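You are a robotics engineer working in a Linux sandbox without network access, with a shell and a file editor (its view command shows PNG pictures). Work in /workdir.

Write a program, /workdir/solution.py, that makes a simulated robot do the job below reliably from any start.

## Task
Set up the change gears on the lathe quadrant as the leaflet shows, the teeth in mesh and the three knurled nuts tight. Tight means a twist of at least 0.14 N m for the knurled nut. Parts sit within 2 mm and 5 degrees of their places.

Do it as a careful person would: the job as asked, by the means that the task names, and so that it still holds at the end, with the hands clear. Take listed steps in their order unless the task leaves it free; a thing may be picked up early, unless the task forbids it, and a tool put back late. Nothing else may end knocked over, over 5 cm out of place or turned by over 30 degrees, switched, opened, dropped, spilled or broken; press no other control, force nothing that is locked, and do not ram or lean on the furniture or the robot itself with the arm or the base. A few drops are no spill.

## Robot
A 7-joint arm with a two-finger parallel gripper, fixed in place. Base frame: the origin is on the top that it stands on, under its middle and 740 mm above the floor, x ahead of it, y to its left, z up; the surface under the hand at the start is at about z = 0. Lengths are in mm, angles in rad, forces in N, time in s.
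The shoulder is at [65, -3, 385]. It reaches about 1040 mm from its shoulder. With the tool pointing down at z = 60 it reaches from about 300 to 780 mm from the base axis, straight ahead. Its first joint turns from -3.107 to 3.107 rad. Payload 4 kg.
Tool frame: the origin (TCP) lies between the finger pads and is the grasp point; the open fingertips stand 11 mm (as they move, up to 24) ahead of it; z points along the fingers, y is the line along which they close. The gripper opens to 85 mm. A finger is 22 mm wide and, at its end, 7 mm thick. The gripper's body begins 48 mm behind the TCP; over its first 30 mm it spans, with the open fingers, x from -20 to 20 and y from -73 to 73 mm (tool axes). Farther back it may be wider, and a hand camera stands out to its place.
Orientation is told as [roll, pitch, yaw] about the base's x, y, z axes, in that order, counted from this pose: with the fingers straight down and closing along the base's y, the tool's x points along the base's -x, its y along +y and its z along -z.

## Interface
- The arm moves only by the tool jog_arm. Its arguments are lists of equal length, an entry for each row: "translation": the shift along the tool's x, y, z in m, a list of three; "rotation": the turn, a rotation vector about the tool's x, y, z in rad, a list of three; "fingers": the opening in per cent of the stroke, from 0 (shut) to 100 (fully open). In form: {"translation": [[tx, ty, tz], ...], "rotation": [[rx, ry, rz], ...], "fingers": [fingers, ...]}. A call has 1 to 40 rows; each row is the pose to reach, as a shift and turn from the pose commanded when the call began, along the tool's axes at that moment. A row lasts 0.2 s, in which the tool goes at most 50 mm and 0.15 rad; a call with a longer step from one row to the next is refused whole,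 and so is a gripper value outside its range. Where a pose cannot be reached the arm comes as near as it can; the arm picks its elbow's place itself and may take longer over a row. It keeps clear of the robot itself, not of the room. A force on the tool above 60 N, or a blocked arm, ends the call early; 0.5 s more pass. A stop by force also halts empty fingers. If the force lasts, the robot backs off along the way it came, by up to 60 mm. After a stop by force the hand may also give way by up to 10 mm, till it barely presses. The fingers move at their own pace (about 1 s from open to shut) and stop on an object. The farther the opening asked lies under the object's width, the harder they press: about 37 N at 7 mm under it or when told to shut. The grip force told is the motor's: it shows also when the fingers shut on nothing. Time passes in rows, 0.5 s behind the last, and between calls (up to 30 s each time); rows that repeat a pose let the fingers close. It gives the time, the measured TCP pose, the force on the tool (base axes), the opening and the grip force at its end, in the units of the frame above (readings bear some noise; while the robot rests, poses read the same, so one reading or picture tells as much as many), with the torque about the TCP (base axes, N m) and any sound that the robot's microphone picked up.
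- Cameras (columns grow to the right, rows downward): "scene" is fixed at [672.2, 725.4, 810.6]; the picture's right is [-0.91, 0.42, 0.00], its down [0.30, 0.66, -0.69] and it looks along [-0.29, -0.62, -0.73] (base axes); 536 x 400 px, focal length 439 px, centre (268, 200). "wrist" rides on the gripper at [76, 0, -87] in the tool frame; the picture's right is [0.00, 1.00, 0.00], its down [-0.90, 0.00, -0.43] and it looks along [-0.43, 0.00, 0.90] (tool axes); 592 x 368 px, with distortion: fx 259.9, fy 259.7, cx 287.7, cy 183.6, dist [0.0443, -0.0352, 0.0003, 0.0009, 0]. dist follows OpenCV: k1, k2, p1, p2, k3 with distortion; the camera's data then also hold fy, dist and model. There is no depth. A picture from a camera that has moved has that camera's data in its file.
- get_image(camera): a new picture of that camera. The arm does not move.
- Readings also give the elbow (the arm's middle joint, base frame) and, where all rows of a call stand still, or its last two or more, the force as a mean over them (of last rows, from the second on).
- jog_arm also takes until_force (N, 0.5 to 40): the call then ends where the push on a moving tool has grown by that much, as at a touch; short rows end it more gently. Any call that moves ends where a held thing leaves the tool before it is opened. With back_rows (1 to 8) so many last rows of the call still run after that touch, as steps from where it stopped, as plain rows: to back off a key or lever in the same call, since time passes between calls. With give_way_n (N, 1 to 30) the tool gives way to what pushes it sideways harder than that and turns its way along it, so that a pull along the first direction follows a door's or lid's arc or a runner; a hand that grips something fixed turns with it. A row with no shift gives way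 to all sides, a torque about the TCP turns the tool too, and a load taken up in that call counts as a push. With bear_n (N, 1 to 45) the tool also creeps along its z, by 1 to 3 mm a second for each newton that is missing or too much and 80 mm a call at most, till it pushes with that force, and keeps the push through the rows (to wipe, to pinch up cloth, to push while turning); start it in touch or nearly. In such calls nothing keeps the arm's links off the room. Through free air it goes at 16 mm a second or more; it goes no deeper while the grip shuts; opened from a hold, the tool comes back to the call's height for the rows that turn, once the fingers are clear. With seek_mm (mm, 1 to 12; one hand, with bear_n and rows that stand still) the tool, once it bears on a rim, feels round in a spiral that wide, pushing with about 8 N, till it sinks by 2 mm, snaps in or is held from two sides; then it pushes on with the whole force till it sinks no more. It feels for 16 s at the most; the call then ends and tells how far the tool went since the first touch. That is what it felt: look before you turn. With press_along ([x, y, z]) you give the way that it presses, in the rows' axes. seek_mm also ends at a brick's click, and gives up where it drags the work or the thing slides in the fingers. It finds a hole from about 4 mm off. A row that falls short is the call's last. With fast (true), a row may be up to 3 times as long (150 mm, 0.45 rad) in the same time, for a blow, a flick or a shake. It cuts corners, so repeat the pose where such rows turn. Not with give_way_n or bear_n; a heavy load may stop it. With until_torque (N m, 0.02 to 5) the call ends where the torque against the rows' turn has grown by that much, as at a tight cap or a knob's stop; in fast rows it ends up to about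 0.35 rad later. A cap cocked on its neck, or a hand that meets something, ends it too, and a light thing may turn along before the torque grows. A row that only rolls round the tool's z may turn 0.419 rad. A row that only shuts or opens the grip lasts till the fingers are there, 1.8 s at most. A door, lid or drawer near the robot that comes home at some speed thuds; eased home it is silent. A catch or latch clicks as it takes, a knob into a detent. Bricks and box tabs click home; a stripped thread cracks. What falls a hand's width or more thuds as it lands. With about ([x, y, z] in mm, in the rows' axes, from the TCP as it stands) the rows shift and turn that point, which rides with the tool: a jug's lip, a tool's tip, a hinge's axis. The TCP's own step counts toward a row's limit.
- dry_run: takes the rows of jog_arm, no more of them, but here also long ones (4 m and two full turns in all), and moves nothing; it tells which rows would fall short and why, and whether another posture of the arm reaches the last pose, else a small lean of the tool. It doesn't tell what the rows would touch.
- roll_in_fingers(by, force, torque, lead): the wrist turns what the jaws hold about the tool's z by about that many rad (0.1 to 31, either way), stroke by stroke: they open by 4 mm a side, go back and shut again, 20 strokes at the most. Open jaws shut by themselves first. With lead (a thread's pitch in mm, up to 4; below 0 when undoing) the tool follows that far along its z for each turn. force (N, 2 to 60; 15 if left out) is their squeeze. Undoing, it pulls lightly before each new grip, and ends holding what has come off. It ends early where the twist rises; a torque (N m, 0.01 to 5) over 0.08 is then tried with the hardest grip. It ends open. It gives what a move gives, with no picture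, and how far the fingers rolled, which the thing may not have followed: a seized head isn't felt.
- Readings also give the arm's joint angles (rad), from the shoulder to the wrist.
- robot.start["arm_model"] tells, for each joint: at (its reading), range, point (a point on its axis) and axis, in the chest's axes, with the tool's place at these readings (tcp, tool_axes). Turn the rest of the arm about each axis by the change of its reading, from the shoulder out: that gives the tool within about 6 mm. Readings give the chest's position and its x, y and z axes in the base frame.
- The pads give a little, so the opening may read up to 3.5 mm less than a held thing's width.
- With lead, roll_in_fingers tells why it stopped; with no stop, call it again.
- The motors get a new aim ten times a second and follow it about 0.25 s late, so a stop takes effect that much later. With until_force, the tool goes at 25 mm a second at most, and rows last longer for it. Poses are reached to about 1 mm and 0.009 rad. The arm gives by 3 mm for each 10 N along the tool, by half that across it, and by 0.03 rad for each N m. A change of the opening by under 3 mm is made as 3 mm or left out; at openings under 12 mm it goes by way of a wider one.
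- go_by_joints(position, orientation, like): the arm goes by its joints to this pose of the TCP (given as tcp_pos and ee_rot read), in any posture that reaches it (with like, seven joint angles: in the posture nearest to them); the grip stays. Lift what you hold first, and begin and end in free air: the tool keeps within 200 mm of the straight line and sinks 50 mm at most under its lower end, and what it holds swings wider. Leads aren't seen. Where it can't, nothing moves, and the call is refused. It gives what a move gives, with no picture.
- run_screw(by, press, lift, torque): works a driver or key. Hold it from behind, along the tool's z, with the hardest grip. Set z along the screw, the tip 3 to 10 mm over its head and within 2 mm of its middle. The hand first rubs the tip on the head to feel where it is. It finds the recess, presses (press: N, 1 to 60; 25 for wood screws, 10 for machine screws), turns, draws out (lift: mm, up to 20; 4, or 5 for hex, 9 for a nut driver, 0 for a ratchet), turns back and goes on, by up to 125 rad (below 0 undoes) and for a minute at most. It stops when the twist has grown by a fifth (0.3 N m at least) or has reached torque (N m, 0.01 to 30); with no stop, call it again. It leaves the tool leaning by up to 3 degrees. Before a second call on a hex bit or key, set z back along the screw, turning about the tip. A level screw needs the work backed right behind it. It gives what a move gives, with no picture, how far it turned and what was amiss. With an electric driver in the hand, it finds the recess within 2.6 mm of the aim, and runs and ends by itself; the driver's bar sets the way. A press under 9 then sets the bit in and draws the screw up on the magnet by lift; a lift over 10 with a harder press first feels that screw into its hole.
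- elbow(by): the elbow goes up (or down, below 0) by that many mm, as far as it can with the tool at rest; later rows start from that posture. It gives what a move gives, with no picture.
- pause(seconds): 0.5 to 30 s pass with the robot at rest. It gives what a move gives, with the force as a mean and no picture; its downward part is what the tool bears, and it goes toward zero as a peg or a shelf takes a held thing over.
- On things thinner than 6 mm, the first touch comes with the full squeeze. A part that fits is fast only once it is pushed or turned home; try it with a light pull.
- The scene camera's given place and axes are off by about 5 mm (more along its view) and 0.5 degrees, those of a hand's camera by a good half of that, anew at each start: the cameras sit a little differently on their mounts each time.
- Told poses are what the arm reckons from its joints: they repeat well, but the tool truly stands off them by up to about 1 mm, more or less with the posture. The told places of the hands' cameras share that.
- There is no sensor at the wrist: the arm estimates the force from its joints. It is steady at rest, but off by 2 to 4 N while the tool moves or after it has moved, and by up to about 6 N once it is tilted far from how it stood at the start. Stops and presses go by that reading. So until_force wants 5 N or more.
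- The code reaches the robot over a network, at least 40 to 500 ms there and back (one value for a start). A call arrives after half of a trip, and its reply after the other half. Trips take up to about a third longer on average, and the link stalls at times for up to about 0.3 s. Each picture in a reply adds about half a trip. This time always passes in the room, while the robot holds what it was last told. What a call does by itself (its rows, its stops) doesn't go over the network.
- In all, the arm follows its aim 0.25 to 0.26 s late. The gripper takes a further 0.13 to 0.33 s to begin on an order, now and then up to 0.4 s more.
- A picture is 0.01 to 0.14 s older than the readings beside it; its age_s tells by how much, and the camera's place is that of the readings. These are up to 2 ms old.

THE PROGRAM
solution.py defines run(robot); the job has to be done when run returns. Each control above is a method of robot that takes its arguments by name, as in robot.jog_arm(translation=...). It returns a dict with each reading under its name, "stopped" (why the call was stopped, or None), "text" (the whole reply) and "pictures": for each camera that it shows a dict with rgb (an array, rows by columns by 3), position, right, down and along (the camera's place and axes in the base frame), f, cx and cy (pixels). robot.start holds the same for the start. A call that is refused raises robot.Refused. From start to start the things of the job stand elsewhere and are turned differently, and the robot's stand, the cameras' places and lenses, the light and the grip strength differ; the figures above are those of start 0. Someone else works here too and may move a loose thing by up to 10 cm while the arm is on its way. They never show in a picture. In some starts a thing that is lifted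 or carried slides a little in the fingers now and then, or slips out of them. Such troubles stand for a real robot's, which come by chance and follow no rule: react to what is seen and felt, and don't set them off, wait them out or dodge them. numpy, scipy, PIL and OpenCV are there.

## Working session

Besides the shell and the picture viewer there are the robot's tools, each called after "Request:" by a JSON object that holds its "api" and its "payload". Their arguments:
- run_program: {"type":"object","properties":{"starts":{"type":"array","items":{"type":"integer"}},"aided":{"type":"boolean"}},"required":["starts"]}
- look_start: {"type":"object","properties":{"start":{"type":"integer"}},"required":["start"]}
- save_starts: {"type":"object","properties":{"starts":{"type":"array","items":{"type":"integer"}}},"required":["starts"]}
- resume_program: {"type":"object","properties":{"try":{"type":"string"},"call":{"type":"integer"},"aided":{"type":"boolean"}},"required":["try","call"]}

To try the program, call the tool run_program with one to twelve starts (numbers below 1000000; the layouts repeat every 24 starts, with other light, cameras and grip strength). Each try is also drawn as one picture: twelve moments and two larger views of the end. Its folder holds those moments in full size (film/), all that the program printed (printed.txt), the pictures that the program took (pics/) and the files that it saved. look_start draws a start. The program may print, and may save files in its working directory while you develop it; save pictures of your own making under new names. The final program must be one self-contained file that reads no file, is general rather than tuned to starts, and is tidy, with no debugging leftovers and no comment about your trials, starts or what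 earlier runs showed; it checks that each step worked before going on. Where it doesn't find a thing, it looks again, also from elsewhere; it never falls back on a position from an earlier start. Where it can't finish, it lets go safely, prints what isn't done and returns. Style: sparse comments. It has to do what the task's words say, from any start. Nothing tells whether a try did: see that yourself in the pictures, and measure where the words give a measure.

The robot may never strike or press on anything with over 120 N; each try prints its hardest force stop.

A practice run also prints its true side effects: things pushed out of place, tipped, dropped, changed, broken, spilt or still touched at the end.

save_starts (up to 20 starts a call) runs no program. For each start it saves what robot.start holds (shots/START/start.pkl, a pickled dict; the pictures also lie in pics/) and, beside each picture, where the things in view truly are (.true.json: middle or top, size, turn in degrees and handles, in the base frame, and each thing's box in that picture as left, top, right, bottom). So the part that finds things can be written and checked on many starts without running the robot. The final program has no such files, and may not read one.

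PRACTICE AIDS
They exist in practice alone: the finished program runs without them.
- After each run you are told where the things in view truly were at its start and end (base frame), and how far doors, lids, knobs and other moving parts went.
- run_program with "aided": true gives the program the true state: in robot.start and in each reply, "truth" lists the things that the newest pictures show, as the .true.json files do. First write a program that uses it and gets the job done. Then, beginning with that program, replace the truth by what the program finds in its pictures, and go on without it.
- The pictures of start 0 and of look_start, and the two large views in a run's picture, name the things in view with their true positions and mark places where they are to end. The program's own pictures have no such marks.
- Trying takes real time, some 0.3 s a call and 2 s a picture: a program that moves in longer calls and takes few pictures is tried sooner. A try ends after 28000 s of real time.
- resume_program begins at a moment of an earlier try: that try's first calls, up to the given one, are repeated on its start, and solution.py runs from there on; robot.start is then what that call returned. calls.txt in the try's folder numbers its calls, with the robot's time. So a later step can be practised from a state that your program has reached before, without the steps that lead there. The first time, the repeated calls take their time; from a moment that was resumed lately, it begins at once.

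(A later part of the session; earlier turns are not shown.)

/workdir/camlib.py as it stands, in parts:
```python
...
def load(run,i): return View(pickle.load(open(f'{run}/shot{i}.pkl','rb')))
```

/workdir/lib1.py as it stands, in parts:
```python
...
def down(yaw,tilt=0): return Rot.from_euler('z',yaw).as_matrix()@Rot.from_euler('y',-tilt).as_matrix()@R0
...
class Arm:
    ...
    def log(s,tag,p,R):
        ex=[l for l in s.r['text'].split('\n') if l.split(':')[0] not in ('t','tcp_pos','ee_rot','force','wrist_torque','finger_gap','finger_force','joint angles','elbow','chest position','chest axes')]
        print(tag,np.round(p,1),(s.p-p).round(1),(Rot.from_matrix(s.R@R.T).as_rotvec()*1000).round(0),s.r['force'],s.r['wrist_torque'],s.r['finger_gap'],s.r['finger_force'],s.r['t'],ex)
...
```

View /workdir/runs/008_start4/film.png

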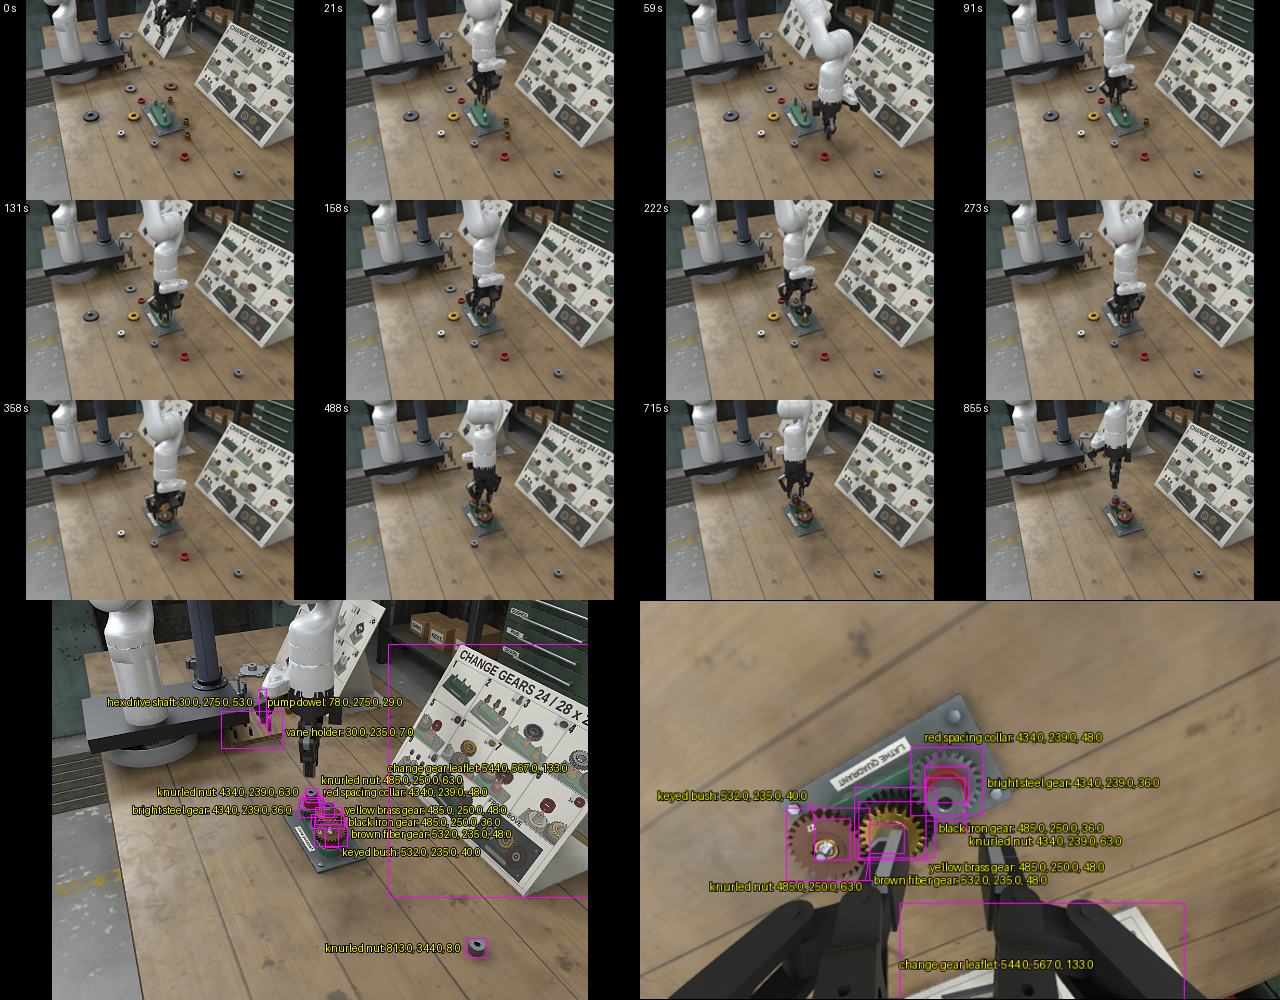

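```bash
cd /workdir; mkdir -p src; cat > src/a_base.py <<'E'
"""Sets up the change gears on the lathe quadrant, in the order of the leaflet.

Lengths are in mm, angles in rad. The hand's orientation is told by `side`, the
heading of the side that carries its camera, and `lean`, by which the fingers
point towards that heading instead of straight down.
"""
import itertools
from dataclasses import dataclass, field

import cv2
import numpy as np
from scipy.optimize import least_squares
from scipy.spatial.transform import Rotation

UP = np.array([0.0, 0.0, 1.0])
FINGERS_DOWN = np.diag([-1.0, 1.0, -1.0])
CAMERA_AT = np.array([76.2, 0.0, -86.9])
CAMERA_AXES = Rotation.from_rotvec([-0.349, -0.349, 1.5423]).as_matrix()
STROKE = 85.0

# The quadrant's frame: origin under the middle of its plate, the label towards -y.
STUDS = {"left": (-51.05, -0.9), "middle": (0.1, 10.05), "right": (47.15, -5.25)}
STUD_TIP = 63.6
BUSH_SEAT, LOWER_SEAT, UPPER_SEAT, NUT_SEAT = 26.0, 30.0, 42.0, 55.0
PITCH = 1.25
NUT_TORQUE = 0.3


@dataclass(frozen=True)
class Kind:
    name: str
    height: float
    bore: float
    radius: float
    reach: float
    count: int = 1
    teeth: int = 0


def gear(name, teeth):
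    return Kind(name, 12.0, 9.2, teeth + 2.0, teeth + 2.0, teeth=teeth)


BUSH = Kind("keyed bush", 28.0, 6.1, 9.0, 14.0, count=3)
COLLAR = Kind("red spacing collar", 12.0, 9.2, 14.7, 14.7, count=2)
NUT = Kind("knurled nut", 16.0, 4.3, 11.7, 12.0, count=3)
BLACK = gear("black iron gear", 28)
STEEL = gear("bright steel gear", 24)
BRASS = gear("yellow brass gear", 22)
BROWN = gear("brown fiber gear", 27)
KINDS = (BUSH, COLLAR, NUT, BLACK, STEEL, BRASS, BROWN)


# ---------------------------------------------------------------- geometry

def wrap(angle):
    return (angle + np.pi) % (2 * np.pi) - np.pi


def heading(angle):
    angle = np.asarray(angle, float)
    return np.stack([np.cos(angle), np.sin(angle), np.zeros_like(angle)], -1)


def bearing(vector):
    return float(np.arctan2(vector[1], vector[0]))


def turned(vector):
    return Rotation.from_rotvec(vector).as_matrix()


def spin(angle):
    c, s = np.cos(angle), np.sin(angle)
    return np.array([[c, -s, 0], [s, c, 0], [0, 0, 1.0]])


def nod(angle):
    c, s = np.cos(angle), np.sin(angle)
    return np.array([[c, 0, s], [0, 1.0, 0], [-s, 0, c]])


def hand_axes(side, lean=0.0):
    return spin(side) @ nod(-lean) @ np.diag([1.0, -1.0, -1.0])


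def lattice(*axes):
    return np.stack(np.meshgrid(*axes, indexing="ij"), -1).astype(float)


def full_turn(count):
    return np.arange(count) * 2 * np.pi / count


@dataclass
class Pose:
    at: np.ndarray
    axes: np.ndarray = field(default_factory=lambda: np.eye(3))

    def __matmul__(self, other):
        return Pose(self.at + self.axes @ other.at, self.axes @ other.axes)

    def inverse(self):
        return Pose(-self.axes.T @ self.at, self.axes.T)

    def outer(self, points):
        return np.asarray(points, float) @ self.axes.T + self.at

    def inner(self, points):
        return (np.asarray(points, float) - self.at) @ self.axes

    def shifted(self, by):
        return Pose(self.at + by, self.axes)

    @property
    def yaw(self):
        return bearing(self.axes[:, 0])


def tool_pose(reading):
    axes = Rotation.from_euler("xyz", reading["ee_rot"]).as_matrix() @ FINGERS_DOWN
    return Pose(np.array(reading["tcp_pos"], float), axes)


def fingertip(gap):
    """How far the fingertips stand ahead of the TCP."""
    return np.sqrt(57.15 ** 2 - (gap / 2 - 5.8) ** 2) - 32.8


def finger_boxes(gap):
    """Boxes (x, y and z ranges in the tool frame) around the finger on the +y side."""
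    tip, face = fingertip(gap), gap / 2
    return [((-11, 11), (face, face + 7.5), (tip - 38, tip)),
            ((-8, 8), (face + 7, face + 15), (tip - 40, tip - 6)),
            ((-14, 14), (face + 1, face + 26), (tip - 62, tip - 34)),
            ((-20, 20), (0, max(face + 31, 64)), (-78, -48))]
E
cat > src/b_view.py <<'E'


# ---------------------------------------------------------------- pictures

def resample(image, pixels, mode=cv2.INTER_LINEAR):
    flat = np.asarray(pixels, np.float32).reshape(-1, 2)
    rows = np.resize(flat, (-(-len(flat) // 512), 512, 2))
    values = cv2.remap(image, rows, None, mode, borderMode=cv2.BORDER_REPLICATE)
    return values.reshape(-1, *image.shape[2:])[:len(flat)].reshape(pixels.shape[:-1] + image.shape[2:])


def tones(rgb):
    """Log brightness, redness and blueness."""
    red, green, blue = np.moveaxis(np.log(rgb + 8.0), -1, 0)
    return np.stack([(red + green + blue) / 3, red - green, blue - green], -1)


class View:
    """A picture with its camera. `mount` is shared by the wrist views and refined in place."""

    def __init__(self, picture, tool=None, gap=STROKE, mount=None):
        self.picture, self.tool, self.gap, self.mount = picture, tool, gap, mount
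        self.rgb = np.asarray(picture["rgb"], np.float32)
        self.clear = np.zeros(self.rgb.shape[:2], np.float32)
        self.clear[2:-2, 2:-2] = 1
        if tool is not None:
            self.mask_fingers()
        tone = tones(cv2.GaussianBlur(self.rgb, (0, 0), 0.6))
        warm = (self.clear > 0) & (tone[..., 1] > 0.05) & (tone[..., 2] < -0.1) & (tone[..., 0] > 4)
        self.tone = tone - (np.median(tone[warm], 0) if warm.any() else np.float32([4.8, 0.2, -0.3]))

    def mask_fingers(self):
        for box, sign in itertools.product(finger_boxes(self.gap), (1, -1)):
            corners = lattice(*box).reshape(-1, 3) * [1, sign, 1]
            hull = cv2.convexHull(np.int32(np.round(self.project(self.tool.outer(corners)))))
            cv2.fillConvexPoly(self.clear, hull, 0)
            cv2.polylines(self.clear, [hull], True, 0, 5)

    @property
    def camera(self):
        if self.tool is None:
            axes = np.array([self.picture[name] for name in ("right", "down", "along")], float).T
            return Pose(np.array(self.picture["position"], float), axes)
        return self.tool @ Pose(CAMERA_AT + self.mount[:3], CAMERA_AXES @ turned(self.mount[3:]))

    def project(self, points):
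        lens, local = self.picture, self.camera.inner(points)
        x, y = np.moveaxis(local[..., :2] / np.maximum(local[..., 2:], 1.0), -1, 0)
        k1, k2, p1, p2, k3 = lens.get("dist", np.zeros(5))
        r2 = np.minimum(x * x + y * y, 2.2)
        gain = 1 + r2 * (k1 + r2 * (k2 + r2 * k3))
        u = x * gain + 2 * p1 * x * y + p2 * (r2 + 2 * x * x)
        v = y * gain + p1 * (r2 + 2 * y * y) + 2 * p2 * x * y
        return np.stack([u * lens["f"] + lens["cx"], v * lens.get("fy", lens["f"]) + lens["cy"]], -1)

    def look(self, points):
        """The tones at these points, relative to the bench's, and whether they are in view."""
        pixels = self.project(points)
        return resample(self.tone, pixels), resample(self.clear, pixels) > 0.99

    def pixel_size(self, point):
        return self.camera.inner(point)[..., 2] / self.picture["f"]


def is_bench(tone):
    light, red, blue = np.moveaxis(tone, -1, 0)
    return (light > -0.9) & (light < 0.5) & (abs(red) < 0.13) & (abs(blue) < 0.17)


def is_green(tone):
    return (tone[..., 1] < -0.36) & (tone[..., 2] - tone[..., 1] > 0.35) & (tone[..., 0] > -1.2)


def spot_quadrant(view):
    """The rough pose of the quadrant in a picture, or None."""
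    cell = 3.0
    plane = lattice(np.arange(-900, 1000, cell), np.arange(-1000, 1000, cell), [BUSH_SEAT])[:, :, 0]
    tone, seen = view.look(plane)
    green = cv2.morphologyEx(np.uint8(is_green(tone) & seen), cv2.MORPH_CLOSE, np.ones((5, 5)))
    count, labels, stats, _ = cv2.connectedComponentsWithStats(green)
    paint = lattice(np.arange(-60, 58, 6), np.arange(-18, 16, 6), [BUSH_SEAT]).reshape(-1, 3)
    label = lattice(np.arange(-33, 34, 6), [-39.5, -36], [8]).reshape(-1, 3)
    plate = lattice([-84, -78, 78, 84], np.arange(-28, 29, 7), [8]).reshape(-1, 3)
    around = np.vstack([lattice([-102, 102], np.arange(-50, 51, 10), [0]).reshape(-1, 3),
                        lattice(np.arange(-90, 91, 12), [-60, 64], [0]).reshape(-1, 3)])
    best, best_score = None, 2.3
    for index in range(1, count):
        if not 2500 < stats[index, cv2.CC_STAT_AREA] * cell ** 2 < 14000:
            continue
        blob = plane[labels == index] * [1, 1, 0]
        axis = bearing(np.linalg.svd(blob - blob.mean(0), full_matrices=False)[2][0])
        shifts = lattice(np.arange(-15, 16, 3), np.arange(-15, 16, 3), [0]).reshape(-1, 1, 3)
        for yaw in (axis + np.radians(np.arange(-9, 13, 3)) + [[0], [np.pi]]).ravel():
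            pose = Pose(blob.mean(0), spin(yaw))
            on_paint, on_label, on_plate, outside = (
                view.look(pose.outer(points + shifts))[0] for points in (paint, label, plate, around))
            lighter = on_label[..., 0] - np.median(on_plate[..., 0], 1, keepdims=True)
            score = (is_green(on_paint).mean(1) + np.clip(lighter / 0.6, 0, 1).mean(1)
                     + (~is_bench(on_plate) & ~is_green(on_plate)).mean(1) / 2 + is_bench(outside).mean(1))
            if score.max() > best_score:
                best, best_score = Pose(pose.outer(shifts[score.argmax(), 0]), pose.axes), score.max()
    return best
E
cat > build.sh <<'E'
#!/bin/sh
cd /workdir; cat src/[a-y]_*.py > core.py
E
chmod +x build.sh; ./build.sh; cat > t1.py <<'E'
from core import *
import pickle,json,time
np.set_printoptions(precision=1,suppress=True)
Q={};ims=[]
for s in range(40):
    d=pickle.load(open(f'shots/{s}/start.pkl','rb')); v=View(d['pictures']['scene']); t=time.time(); q=spot_quadrant(v)
    w=View(d['pictures']['wrist'],tool_pose(d),85,np.zeros(6)); q2=spot_quadrant(w)
    print(s,None if q is None else (q.at[:2],round(np.degrees(q.yaw))),None if q2 is None else (q2.at[:2],round(np.degrees(q2.yaw))),round(time.time()-t,1))
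    if q is not None: Q[s]=(q.at,q.yaw)
    if s<12:
        m=is_bench(v.tone); im=v.rgb[:,:,::-1].copy(); im[m]=im[m]*.4+np.array([255,0,0])*.6; im[is_green(v.tone)]=(0,255,0); ims.append(cv2.resize(np.uint8(im),None,fx=.8,fy=.8))
cv2.imwrite('v/a.png',np.vstack([np.hstack(ims[i:i+4]) for i in (0,4,8)]))
pickle.dump(Q,open('Q.pkl','wb'))
E
python3 t1.py
```

```text
0 (array([420.8, 149.5]), -137) (array([428.8, 155. ]), -137) 0.2
1 (array([258.4, 547.5]), 45) (array([282.2, 541.5]), 47) 0.2
2 None (array([433.3, 233.1]), 1) 0.1
3 (array([260.8, 516.2]), 47) (array([240.6, 511.3]), 43) 0.1
4 (array([470.4, 241.3]), 1) (array([485.8, 233.2]), 0) 0.1
5 (array([522.7, 245. ]), -3) (array([533.1, 235.2]), 1) 0.1
6 (array([ 467.3, -124.1]), -44) (array([ 474.8, -134.9]), -41) 0.1
7 (array([542.8, 228.4]), 0) None 0.1
8 (array([503.5, 232.2]), 1) (array([484.5, 242.2]), 0) 0.1
9 (array([520.1, 250.4]), 0) None 0.1
10 (array([533.7, 245.1]), -2) (array([535.8, 238.2]), 1) 0.1
11 (array([536.6, 236.8]), -2) None 0.1
12 (array([540.9, 236.8]), 3) (array([529.5, 240.6]), -4) 0.1
13 (array([420.2, 312.5]), -175) (array([407.6, 309.5]), 177) 0.2
14 (array([269.2, 541.6]), 51) None 0.1
15 (array([583.1, 241.8]), 0) (array([587.9, 237.8]), -5) 0.2
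16 (array([567. , 241.4]), 0) None 0.1
17 (array([ 470.9, -141.5]), -48) (array([ 476.8, -137.3]), -44) 0.1
18 (array([424.5,  85.4]), -136) (array([422. ,  87.7]), -136) 0.2
19 (array([246.6, 514. ]), 46) None 0.1
20 (array([528.6, 239.2]), 0) (array([529.5, 235.4]), 1) 0.2
21 (array([237.4, 357.7]), -95) (array([237.1, 369.6]), -93) 0.1
22 (array([425.6, 249.5]), -1) (array([434., 236.]), 0) 0.1
23 (array([531.1, 238.1]), -1) (array([540.1, 240.7]), -3) 0.1
24 (array([423.1, 157. ]), -135) (array([419.2, 155.8]), -154) 0.2
25 (array([265.3, 544.5]), 47) (array([281.6, 548.3]), 41) 0.2
26 (array([429.2, 246.8]), -2) (array([436.5, 242.9]), -4) 0.1
27 (array([248.8, 512. ]), 45) (array([239.7, 516.7]), 44) 0.1
28 (array([489.8, 233.5]), 2) None 0.1
29 (array([530.9, 233.2]), -1) (array([534.4, 239.1]), -2) 0.1
30 (array([ 480.2, -116.4]), -47) (array([ 470.6, -137.9]), -49) 0.2
31 (array([551.6, 234.2]), 4) (array([534.7, 241.9]), -1) 0.1
32 (array([461.8, 234.9]), 4) (array([489.4, 240.8]), -1) 0.1
33 (array([530.5, 249. ]), -1) (array([518.8, 242.9]), -1) 0.1
34 (array([539.6, 238.2]), 1) (array([531.3, 239.2]), 1) 0.1
35 (array([528.7, 241. ]), 0) (array([537.3, 237.1]), -2) 0.2
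36 (array([524.5, 244. ]), -1) (array([532.1, 244.3]), -2) 0.1
37 (array([410.8, 313.1]), -179) (array([408.8, 308.3]), 180) 0.1
38 (array([271.3, 546.2]), 45) (array([278.4, 546.1]), 43) 0.1
39 (array([583.2, 243.2]), -2) (array([577.6, 240.1]), -2) 0.1
```

View /workdir/v/a.png

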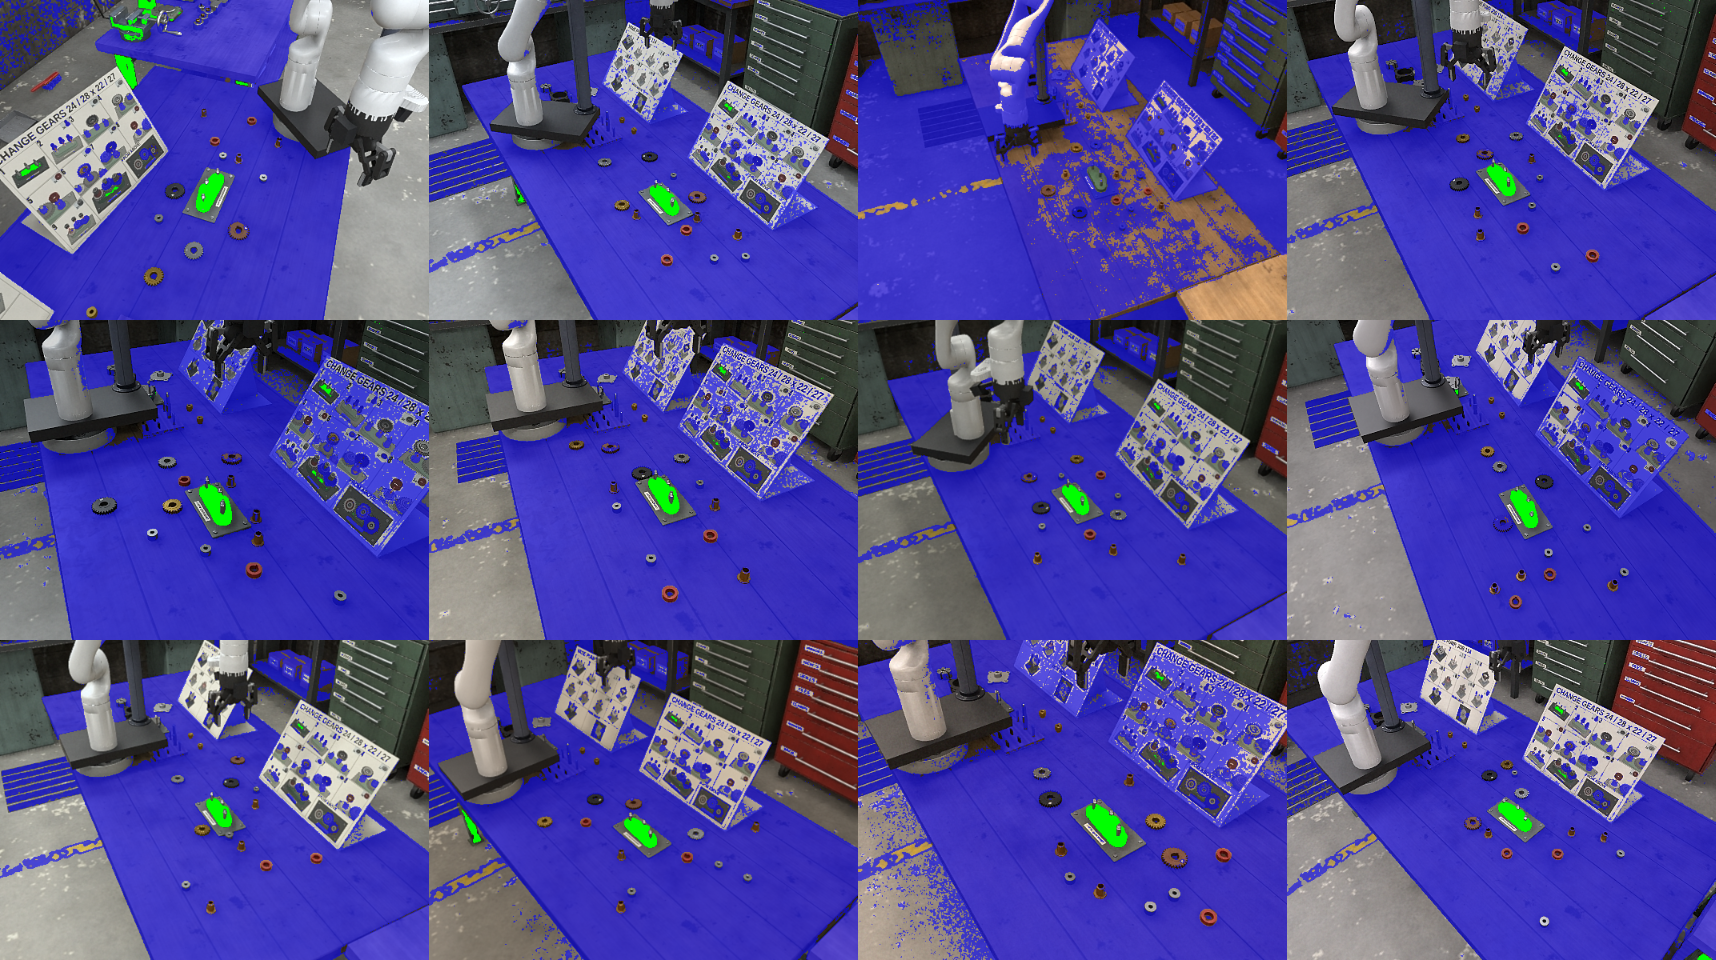

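```bash
cd /workdir; ls; ls src runs; cat src/a_base.py; cat src/b_view.py; cat build.sh; cat t1.py
```

```text
Q.pkl
build.sh
camlib.py
core.py
geo.py
geo4.npy
kin.py
lib0.py
lib1.py
mont.py
pics
runs
shots
solution.py
src
start0
t1.py
up.py
v
runs:
002_start1
004_start4
005_start4
006_start4
007_start4
008_start4

src:
a_base.py
b_view.py
"""Sets up the change gears on the lathe quadrant, in the order of the leaflet.

Lengths are in mm, angles in rad. The hand's orientation is told by `side`, the
heading of the side that carries its camera, and `lean`, by which the fingers
point towards that heading instead of straight down.
"""
import itertools
from dataclasses import dataclass, field

import cv2
import numpy as np
from scipy.optimize import least_squares
from scipy.spatial.transform import Rotation

UP = np.array([0.0, 0.0, 1.0])
FINGERS_DOWN = np.diag([-1.0, 1.0, -1.0])
CAMERA_AT = np.array([76.2, 0.0, -86.9])
CAMERA_AXES = Rotation.from_rotvec([-0.349, -0.349, 1.5423]).as_matrix()
STROKE = 85.0

# The quadrant's frame: origin under the middle of its plate, the label towards -y.
STUDS = {"left": (-51.05, -0.9), "middle": (0.1, 10.05), "right": (47.15, -5.25)}
STUD_TIP = 63.6
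BUSH_SEAT, LOWER_SEAT, UPPER_SEAT, NUT_SEAT = 26.0, 30.0, 42.0, 55.0
PITCH = 1.25
NUT_TORQUE = 0.3


@dataclass(frozen=True)
class Kind:
    name: str
    height: float
    bore: float
    radius: float
    reach: float
    count: int = 1
    teeth: int = 0


def gear(name, teeth):
    return Kind(name, 12.0, 9.2, teeth + 2.0, teeth + 2.0, teeth=teeth)


BUSH = Kind("keyed bush", 28.0, 6.1, 9.0, 14.0, count=3)
COLLAR = Kind("red spacing collar", 12.0, 9.2, 14.7, 14.7, count=2)
NUT = Kind("knurled nut", 16.0, 4.3, 11.7, 12.0, count=3)
BLACK = gear("black iron gear", 28)
STEEL = gear("bright steel gear", 24)
BRASS = gear("yellow brass gear", 22)
BROWN = gear("brown fiber gear", 27)
KINDS = (BUSH, COLLAR, NUT, BLACK, STEEL, BRASS, BROWN)


# ---------------------------------------------------------------- geometry

def wrap(angle):
    return (angle + np.pi) % (2 * np.pi) - np.pi


def heading(angle):
    angle = np.asarray(angle, float)
    return np.stack([np.cos(angle), np.sin(angle), np.zeros_like(angle)], -1)


def bearing(vector):
    return float(np.arctan2(vector[1], vector[0]))


def turned(vector):
    return Rotation.from_rotvec(vector).as_matrix()


def spin(angle):
    c, s = np.cos(angle), np.sin(angle)
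    return np.array([[c, -s, 0], [s, c, 0], [0, 0, 1.0]])


def nod(angle):
    c, s = np.cos(angle), np.sin(angle)
    return np.array([[c, 0, s], [0, 1.0, 0], [-s, 0, c]])


def hand_axes(side, lean=0.0):
    return spin(side) @ nod(-lean) @ np.diag([1.0, -1.0, -1.0])


def lattice(*axes):
    return np.stack(np.meshgrid(*axes, indexing="ij"), -1).astype(float)


def full_turn(count):
    return np.arange(count) * 2 * np.pi / count


@dataclass
class Pose:
    at: np.ndarray
    axes: np.ndarray = field(default_factory=lambda: np.eye(3))

    def __matmul__(self, other):
        return Pose(self.at + self.axes @ other.at, self.axes @ other.axes)

    def inverse(self):
        return Pose(-self.axes.T @ self.at, self.axes.T)

    def outer(self, points):
        return np.asarray(points, float) @ self.axes.T + self.at

    def inner(self, points):
        return (np.asarray(points, float) - self.at) @ self.axes

    def shifted(self, by):
        return Pose(self.at + by, self.axes)

    @property
    def yaw(self):
        return bearing(self.axes[:, 0])


def tool_pose(reading):
    axes = Rotation.from_euler("xyz", reading["ee_rot"]).as_matrix() @ FINGERS_DOWN
    return Pose(np.array(reading["tcp_pos"], float), axes)


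def fingertip(gap):
    """How far the fingertips stand ahead of the TCP."""
    return np.sqrt(57.15 ** 2 - (gap / 2 - 5.8) ** 2) - 32.8


def finger_boxes(gap):
    """Boxes (x, y and z ranges in the tool frame) around the finger on the +y side."""
    tip, face = fingertip(gap), gap / 2
    return [((-11, 11), (face, face + 7.5), (tip - 38, tip)),
            ((-8, 8), (face + 7, face + 15), (tip - 40, tip - 6)),
            ((-14, 14), (face + 1, face + 26), (tip - 62, tip - 34)),
            ((-20, 20), (0, max(face + 31, 64)), (-78, -48))]


# ---------------------------------------------------------------- pictures

def resample(image, pixels, mode=cv2.INTER_LINEAR):
    flat = np.asarray(pixels, np.float32).reshape(-1, 2)
    rows = np.resize(flat, (-(-len(flat) // 512), 512, 2))
    values = cv2.remap(image, rows, None, mode, borderMode=cv2.BORDER_REPLICATE)
    return values.reshape(-1, *image.shape[2:])[:len(flat)].reshape(pixels.shape[:-1] + image.shape[2:])


def tones(rgb):
    """Log brightness, redness and blueness."""
    red, green, blue = np.moveaxis(np.log(rgb + 8.0), -1, 0)
    return np.stack([(red + green + blue) / 3, red - green, blue - green], -1)


class View:
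    """A picture with its camera. `mount` is shared by the wrist views and refined in place."""

    def __init__(self, picture, tool=None, gap=STROKE, mount=None):
        self.picture, self.tool, self.gap, self.mount = picture, tool, gap, mount
        self.rgb = np.asarray(picture["rgb"], np.float32)
        self.clear = np.zeros(self.rgb.shape[:2], np.float32)
        self.clear[2:-2, 2:-2] = 1
        if tool is not None:
            self.mask_fingers()
        tone = tones(cv2.GaussianBlur(self.rgb, (0, 0), 0.6))
        warm = (self.clear > 0) & (tone[..., 1] > 0.05) & (tone[..., 2] < -0.1) & (tone[..., 0] > 4)
        self.tone = tone - (np.median(tone[warm], 0) if warm.any() else np.float32([4.8, 0.2, -0.3]))

    def mask_fingers(self):
        for box, sign in itertools.product(finger_boxes(self.gap), (1, -1)):
            corners = lattice(*box).reshape(-1, 3) * [1, sign, 1]
            hull = cv2.convexHull(np.int32(np.round(self.project(self.tool.outer(corners)))))
            cv2.fillConvexPoly(self.clear, hull, 0)
            cv2.polylines(self.clear, [hull], True, 0, 5)

    @property
    def camera(self):
        if self.tool is None:
            axes = np.array([self.picture[name] for name in ("right", "down", "along")], float).T
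            return Pose(np.array(self.picture["position"], float), axes)
        return self.tool @ Pose(CAMERA_AT + self.mount[:3], CAMERA_AXES @ turned(self.mount[3:]))

    def project(self, points):
        lens, local = self.picture, self.camera.inner(points)
        x, y = np.moveaxis(local[..., :2] / np.maximum(local[..., 2:], 1.0), -1, 0)
        k1, k2, p1, p2, k3 = lens.get("dist", np.zeros(5))
        r2 = np.minimum(x * x + y * y, 2.2)
        gain = 1 + r2 * (k1 + r2 * (k2 + r2 * k3))
        u = x * gain + 2 * p1 * x * y + p2 * (r2 + 2 * x * x)
        v = y * gain + p1 * (r2 + 2 * y * y) + 2 * p2 * x * y
        return np.stack([u * lens["f"] + lens["cx"], v * lens.get("fy", lens["f"]) + lens["cy"]], -1)

    def look(self, points):
        """The tones at these points, relative to the bench's, and whether they are in view."""
        pixels = self.project(points)
        return resample(self.tone, pixels), resample(self.clear, pixels) > 0.99

    def pixel_size(self, point):
        return self.camera.inner(point)[..., 2] / self.picture["f"]


def is_bench(tone):
    light, red, blue = np.moveaxis(tone, -1, 0)
    return (light > -0.9) & (light < 0.5) & (abs(red) < 0.13) & (abs(blue) < 0.17)


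def is_green(tone):
    return (tone[..., 1] < -0.36) & (tone[..., 2] - tone[..., 1] > 0.35) & (tone[..., 0] > -1.2)


def spot_quadrant(view):
    """The rough pose of the quadrant in a picture, or None."""
    cell = 3.0
    plane = lattice(np.arange(-900, 1000, cell), np.arange(-1000, 1000, cell), [BUSH_SEAT])[:, :, 0]
    tone, seen = view.look(plane)
    green = cv2.morphologyEx(np.uint8(is_green(tone) & seen), cv2.MORPH_CLOSE, np.ones((5, 5)))
    count, labels, stats, _ = cv2.connectedComponentsWithStats(green)
    paint = lattice(np.arange(-60, 58, 6), np.arange(-18, 16, 6), [BUSH_SEAT]).reshape(-1, 3)
    label = lattice(np.arange(-33, 34, 6), [-39.5, -36], [8]).reshape(-1, 3)
    plate = lattice([-84, -78, 78, 84], np.arange(-28, 29, 7), [8]).reshape(-1, 3)
    around = np.vstack([lattice([-102, 102], np.arange(-50, 51, 10), [0]).reshape(-1, 3),
                        lattice(np.arange(-90, 91, 12), [-60, 64], [0]).reshape(-1, 3)])
    best, best_score = None, 2.3
    for index in range(1, count):
        if not 2500 < stats[index, cv2.CC_STAT_AREA] * cell ** 2 < 14000:
            continue
        blob = plane[labels == index] * [1, 1, 0]
        axis = bearing(np.linalg.svd(blob - blob.mean(0), full_matrices=False)[2][0])
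        shifts = lattice(np.arange(-15, 16, 3), np.arange(-15, 16, 3), [0]).reshape(-1, 1, 3)
        for yaw in (axis + np.radians(np.arange(-9, 13, 3)) + [[0], [np.pi]]).ravel():
            pose = Pose(blob.mean(0), spin(yaw))
            on_paint, on_label, on_plate, outside = (
                view.look(pose.outer(points + shifts))[0] for points in (paint, label, plate, around))
            lighter = on_label[..., 0] - np.median(on_plate[..., 0], 1, keepdims=True)
            score = (is_green(on_paint).mean(1) + np.clip(lighter / 0.6, 0, 1).mean(1)
                     + (~is_bench(on_plate) & ~is_green(on_plate)).mean(1) / 2 + is_bench(outside).mean(1))
            if score.max() > best_score:
                best, best_score = Pose(pose.outer(shifts[score.argmax(), 0]), pose.axes), score.max()
    return best
#!/bin/sh
cd /workdir; cat src/[a-y]_*.py > core.py
from core import *
import pickle,json,time
np.set_printoptions(precision=1,suppress=True)
Q={};ims=[]
for s in range(40):
    d=pickle.load(open(f'shots/{s}/start.pkl','rb')); v=View(d['pictures']['scene']); t=time.time(); q=spot_quadrant(v)
    w=View(d['pictures']['wrist'],tool_pose(d),85,np.zeros(6)); q2=spot_quadrant(w)
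    print(s,None if q is None else (q.at[:2],round(np.degrees(q.yaw))),None if q2 is None else (q2.at[:2],round(np.degrees(q2.yaw))),round(time.time()-t,1))
    if q is not None: Q[s]=(q.at,q.yaw)
    if s<12:
        m=is_bench(v.tone); im=v.rgb[:,:,::-1].copy(); im[m]=im[m]*.4+np.array([255,0,0])*.6; im[is_green(v.tone)]=(0,255,0); ims.append(cv2.resize(np.uint8(im),None,fx=.8,fy=.8))
cv2.imwrite('v/a.png',np.vstack([np.hstack(ims[i:i+4]) for i in (0,4,8)]))
pickle.dump(Q,open('Q.pkl','wb'))
```

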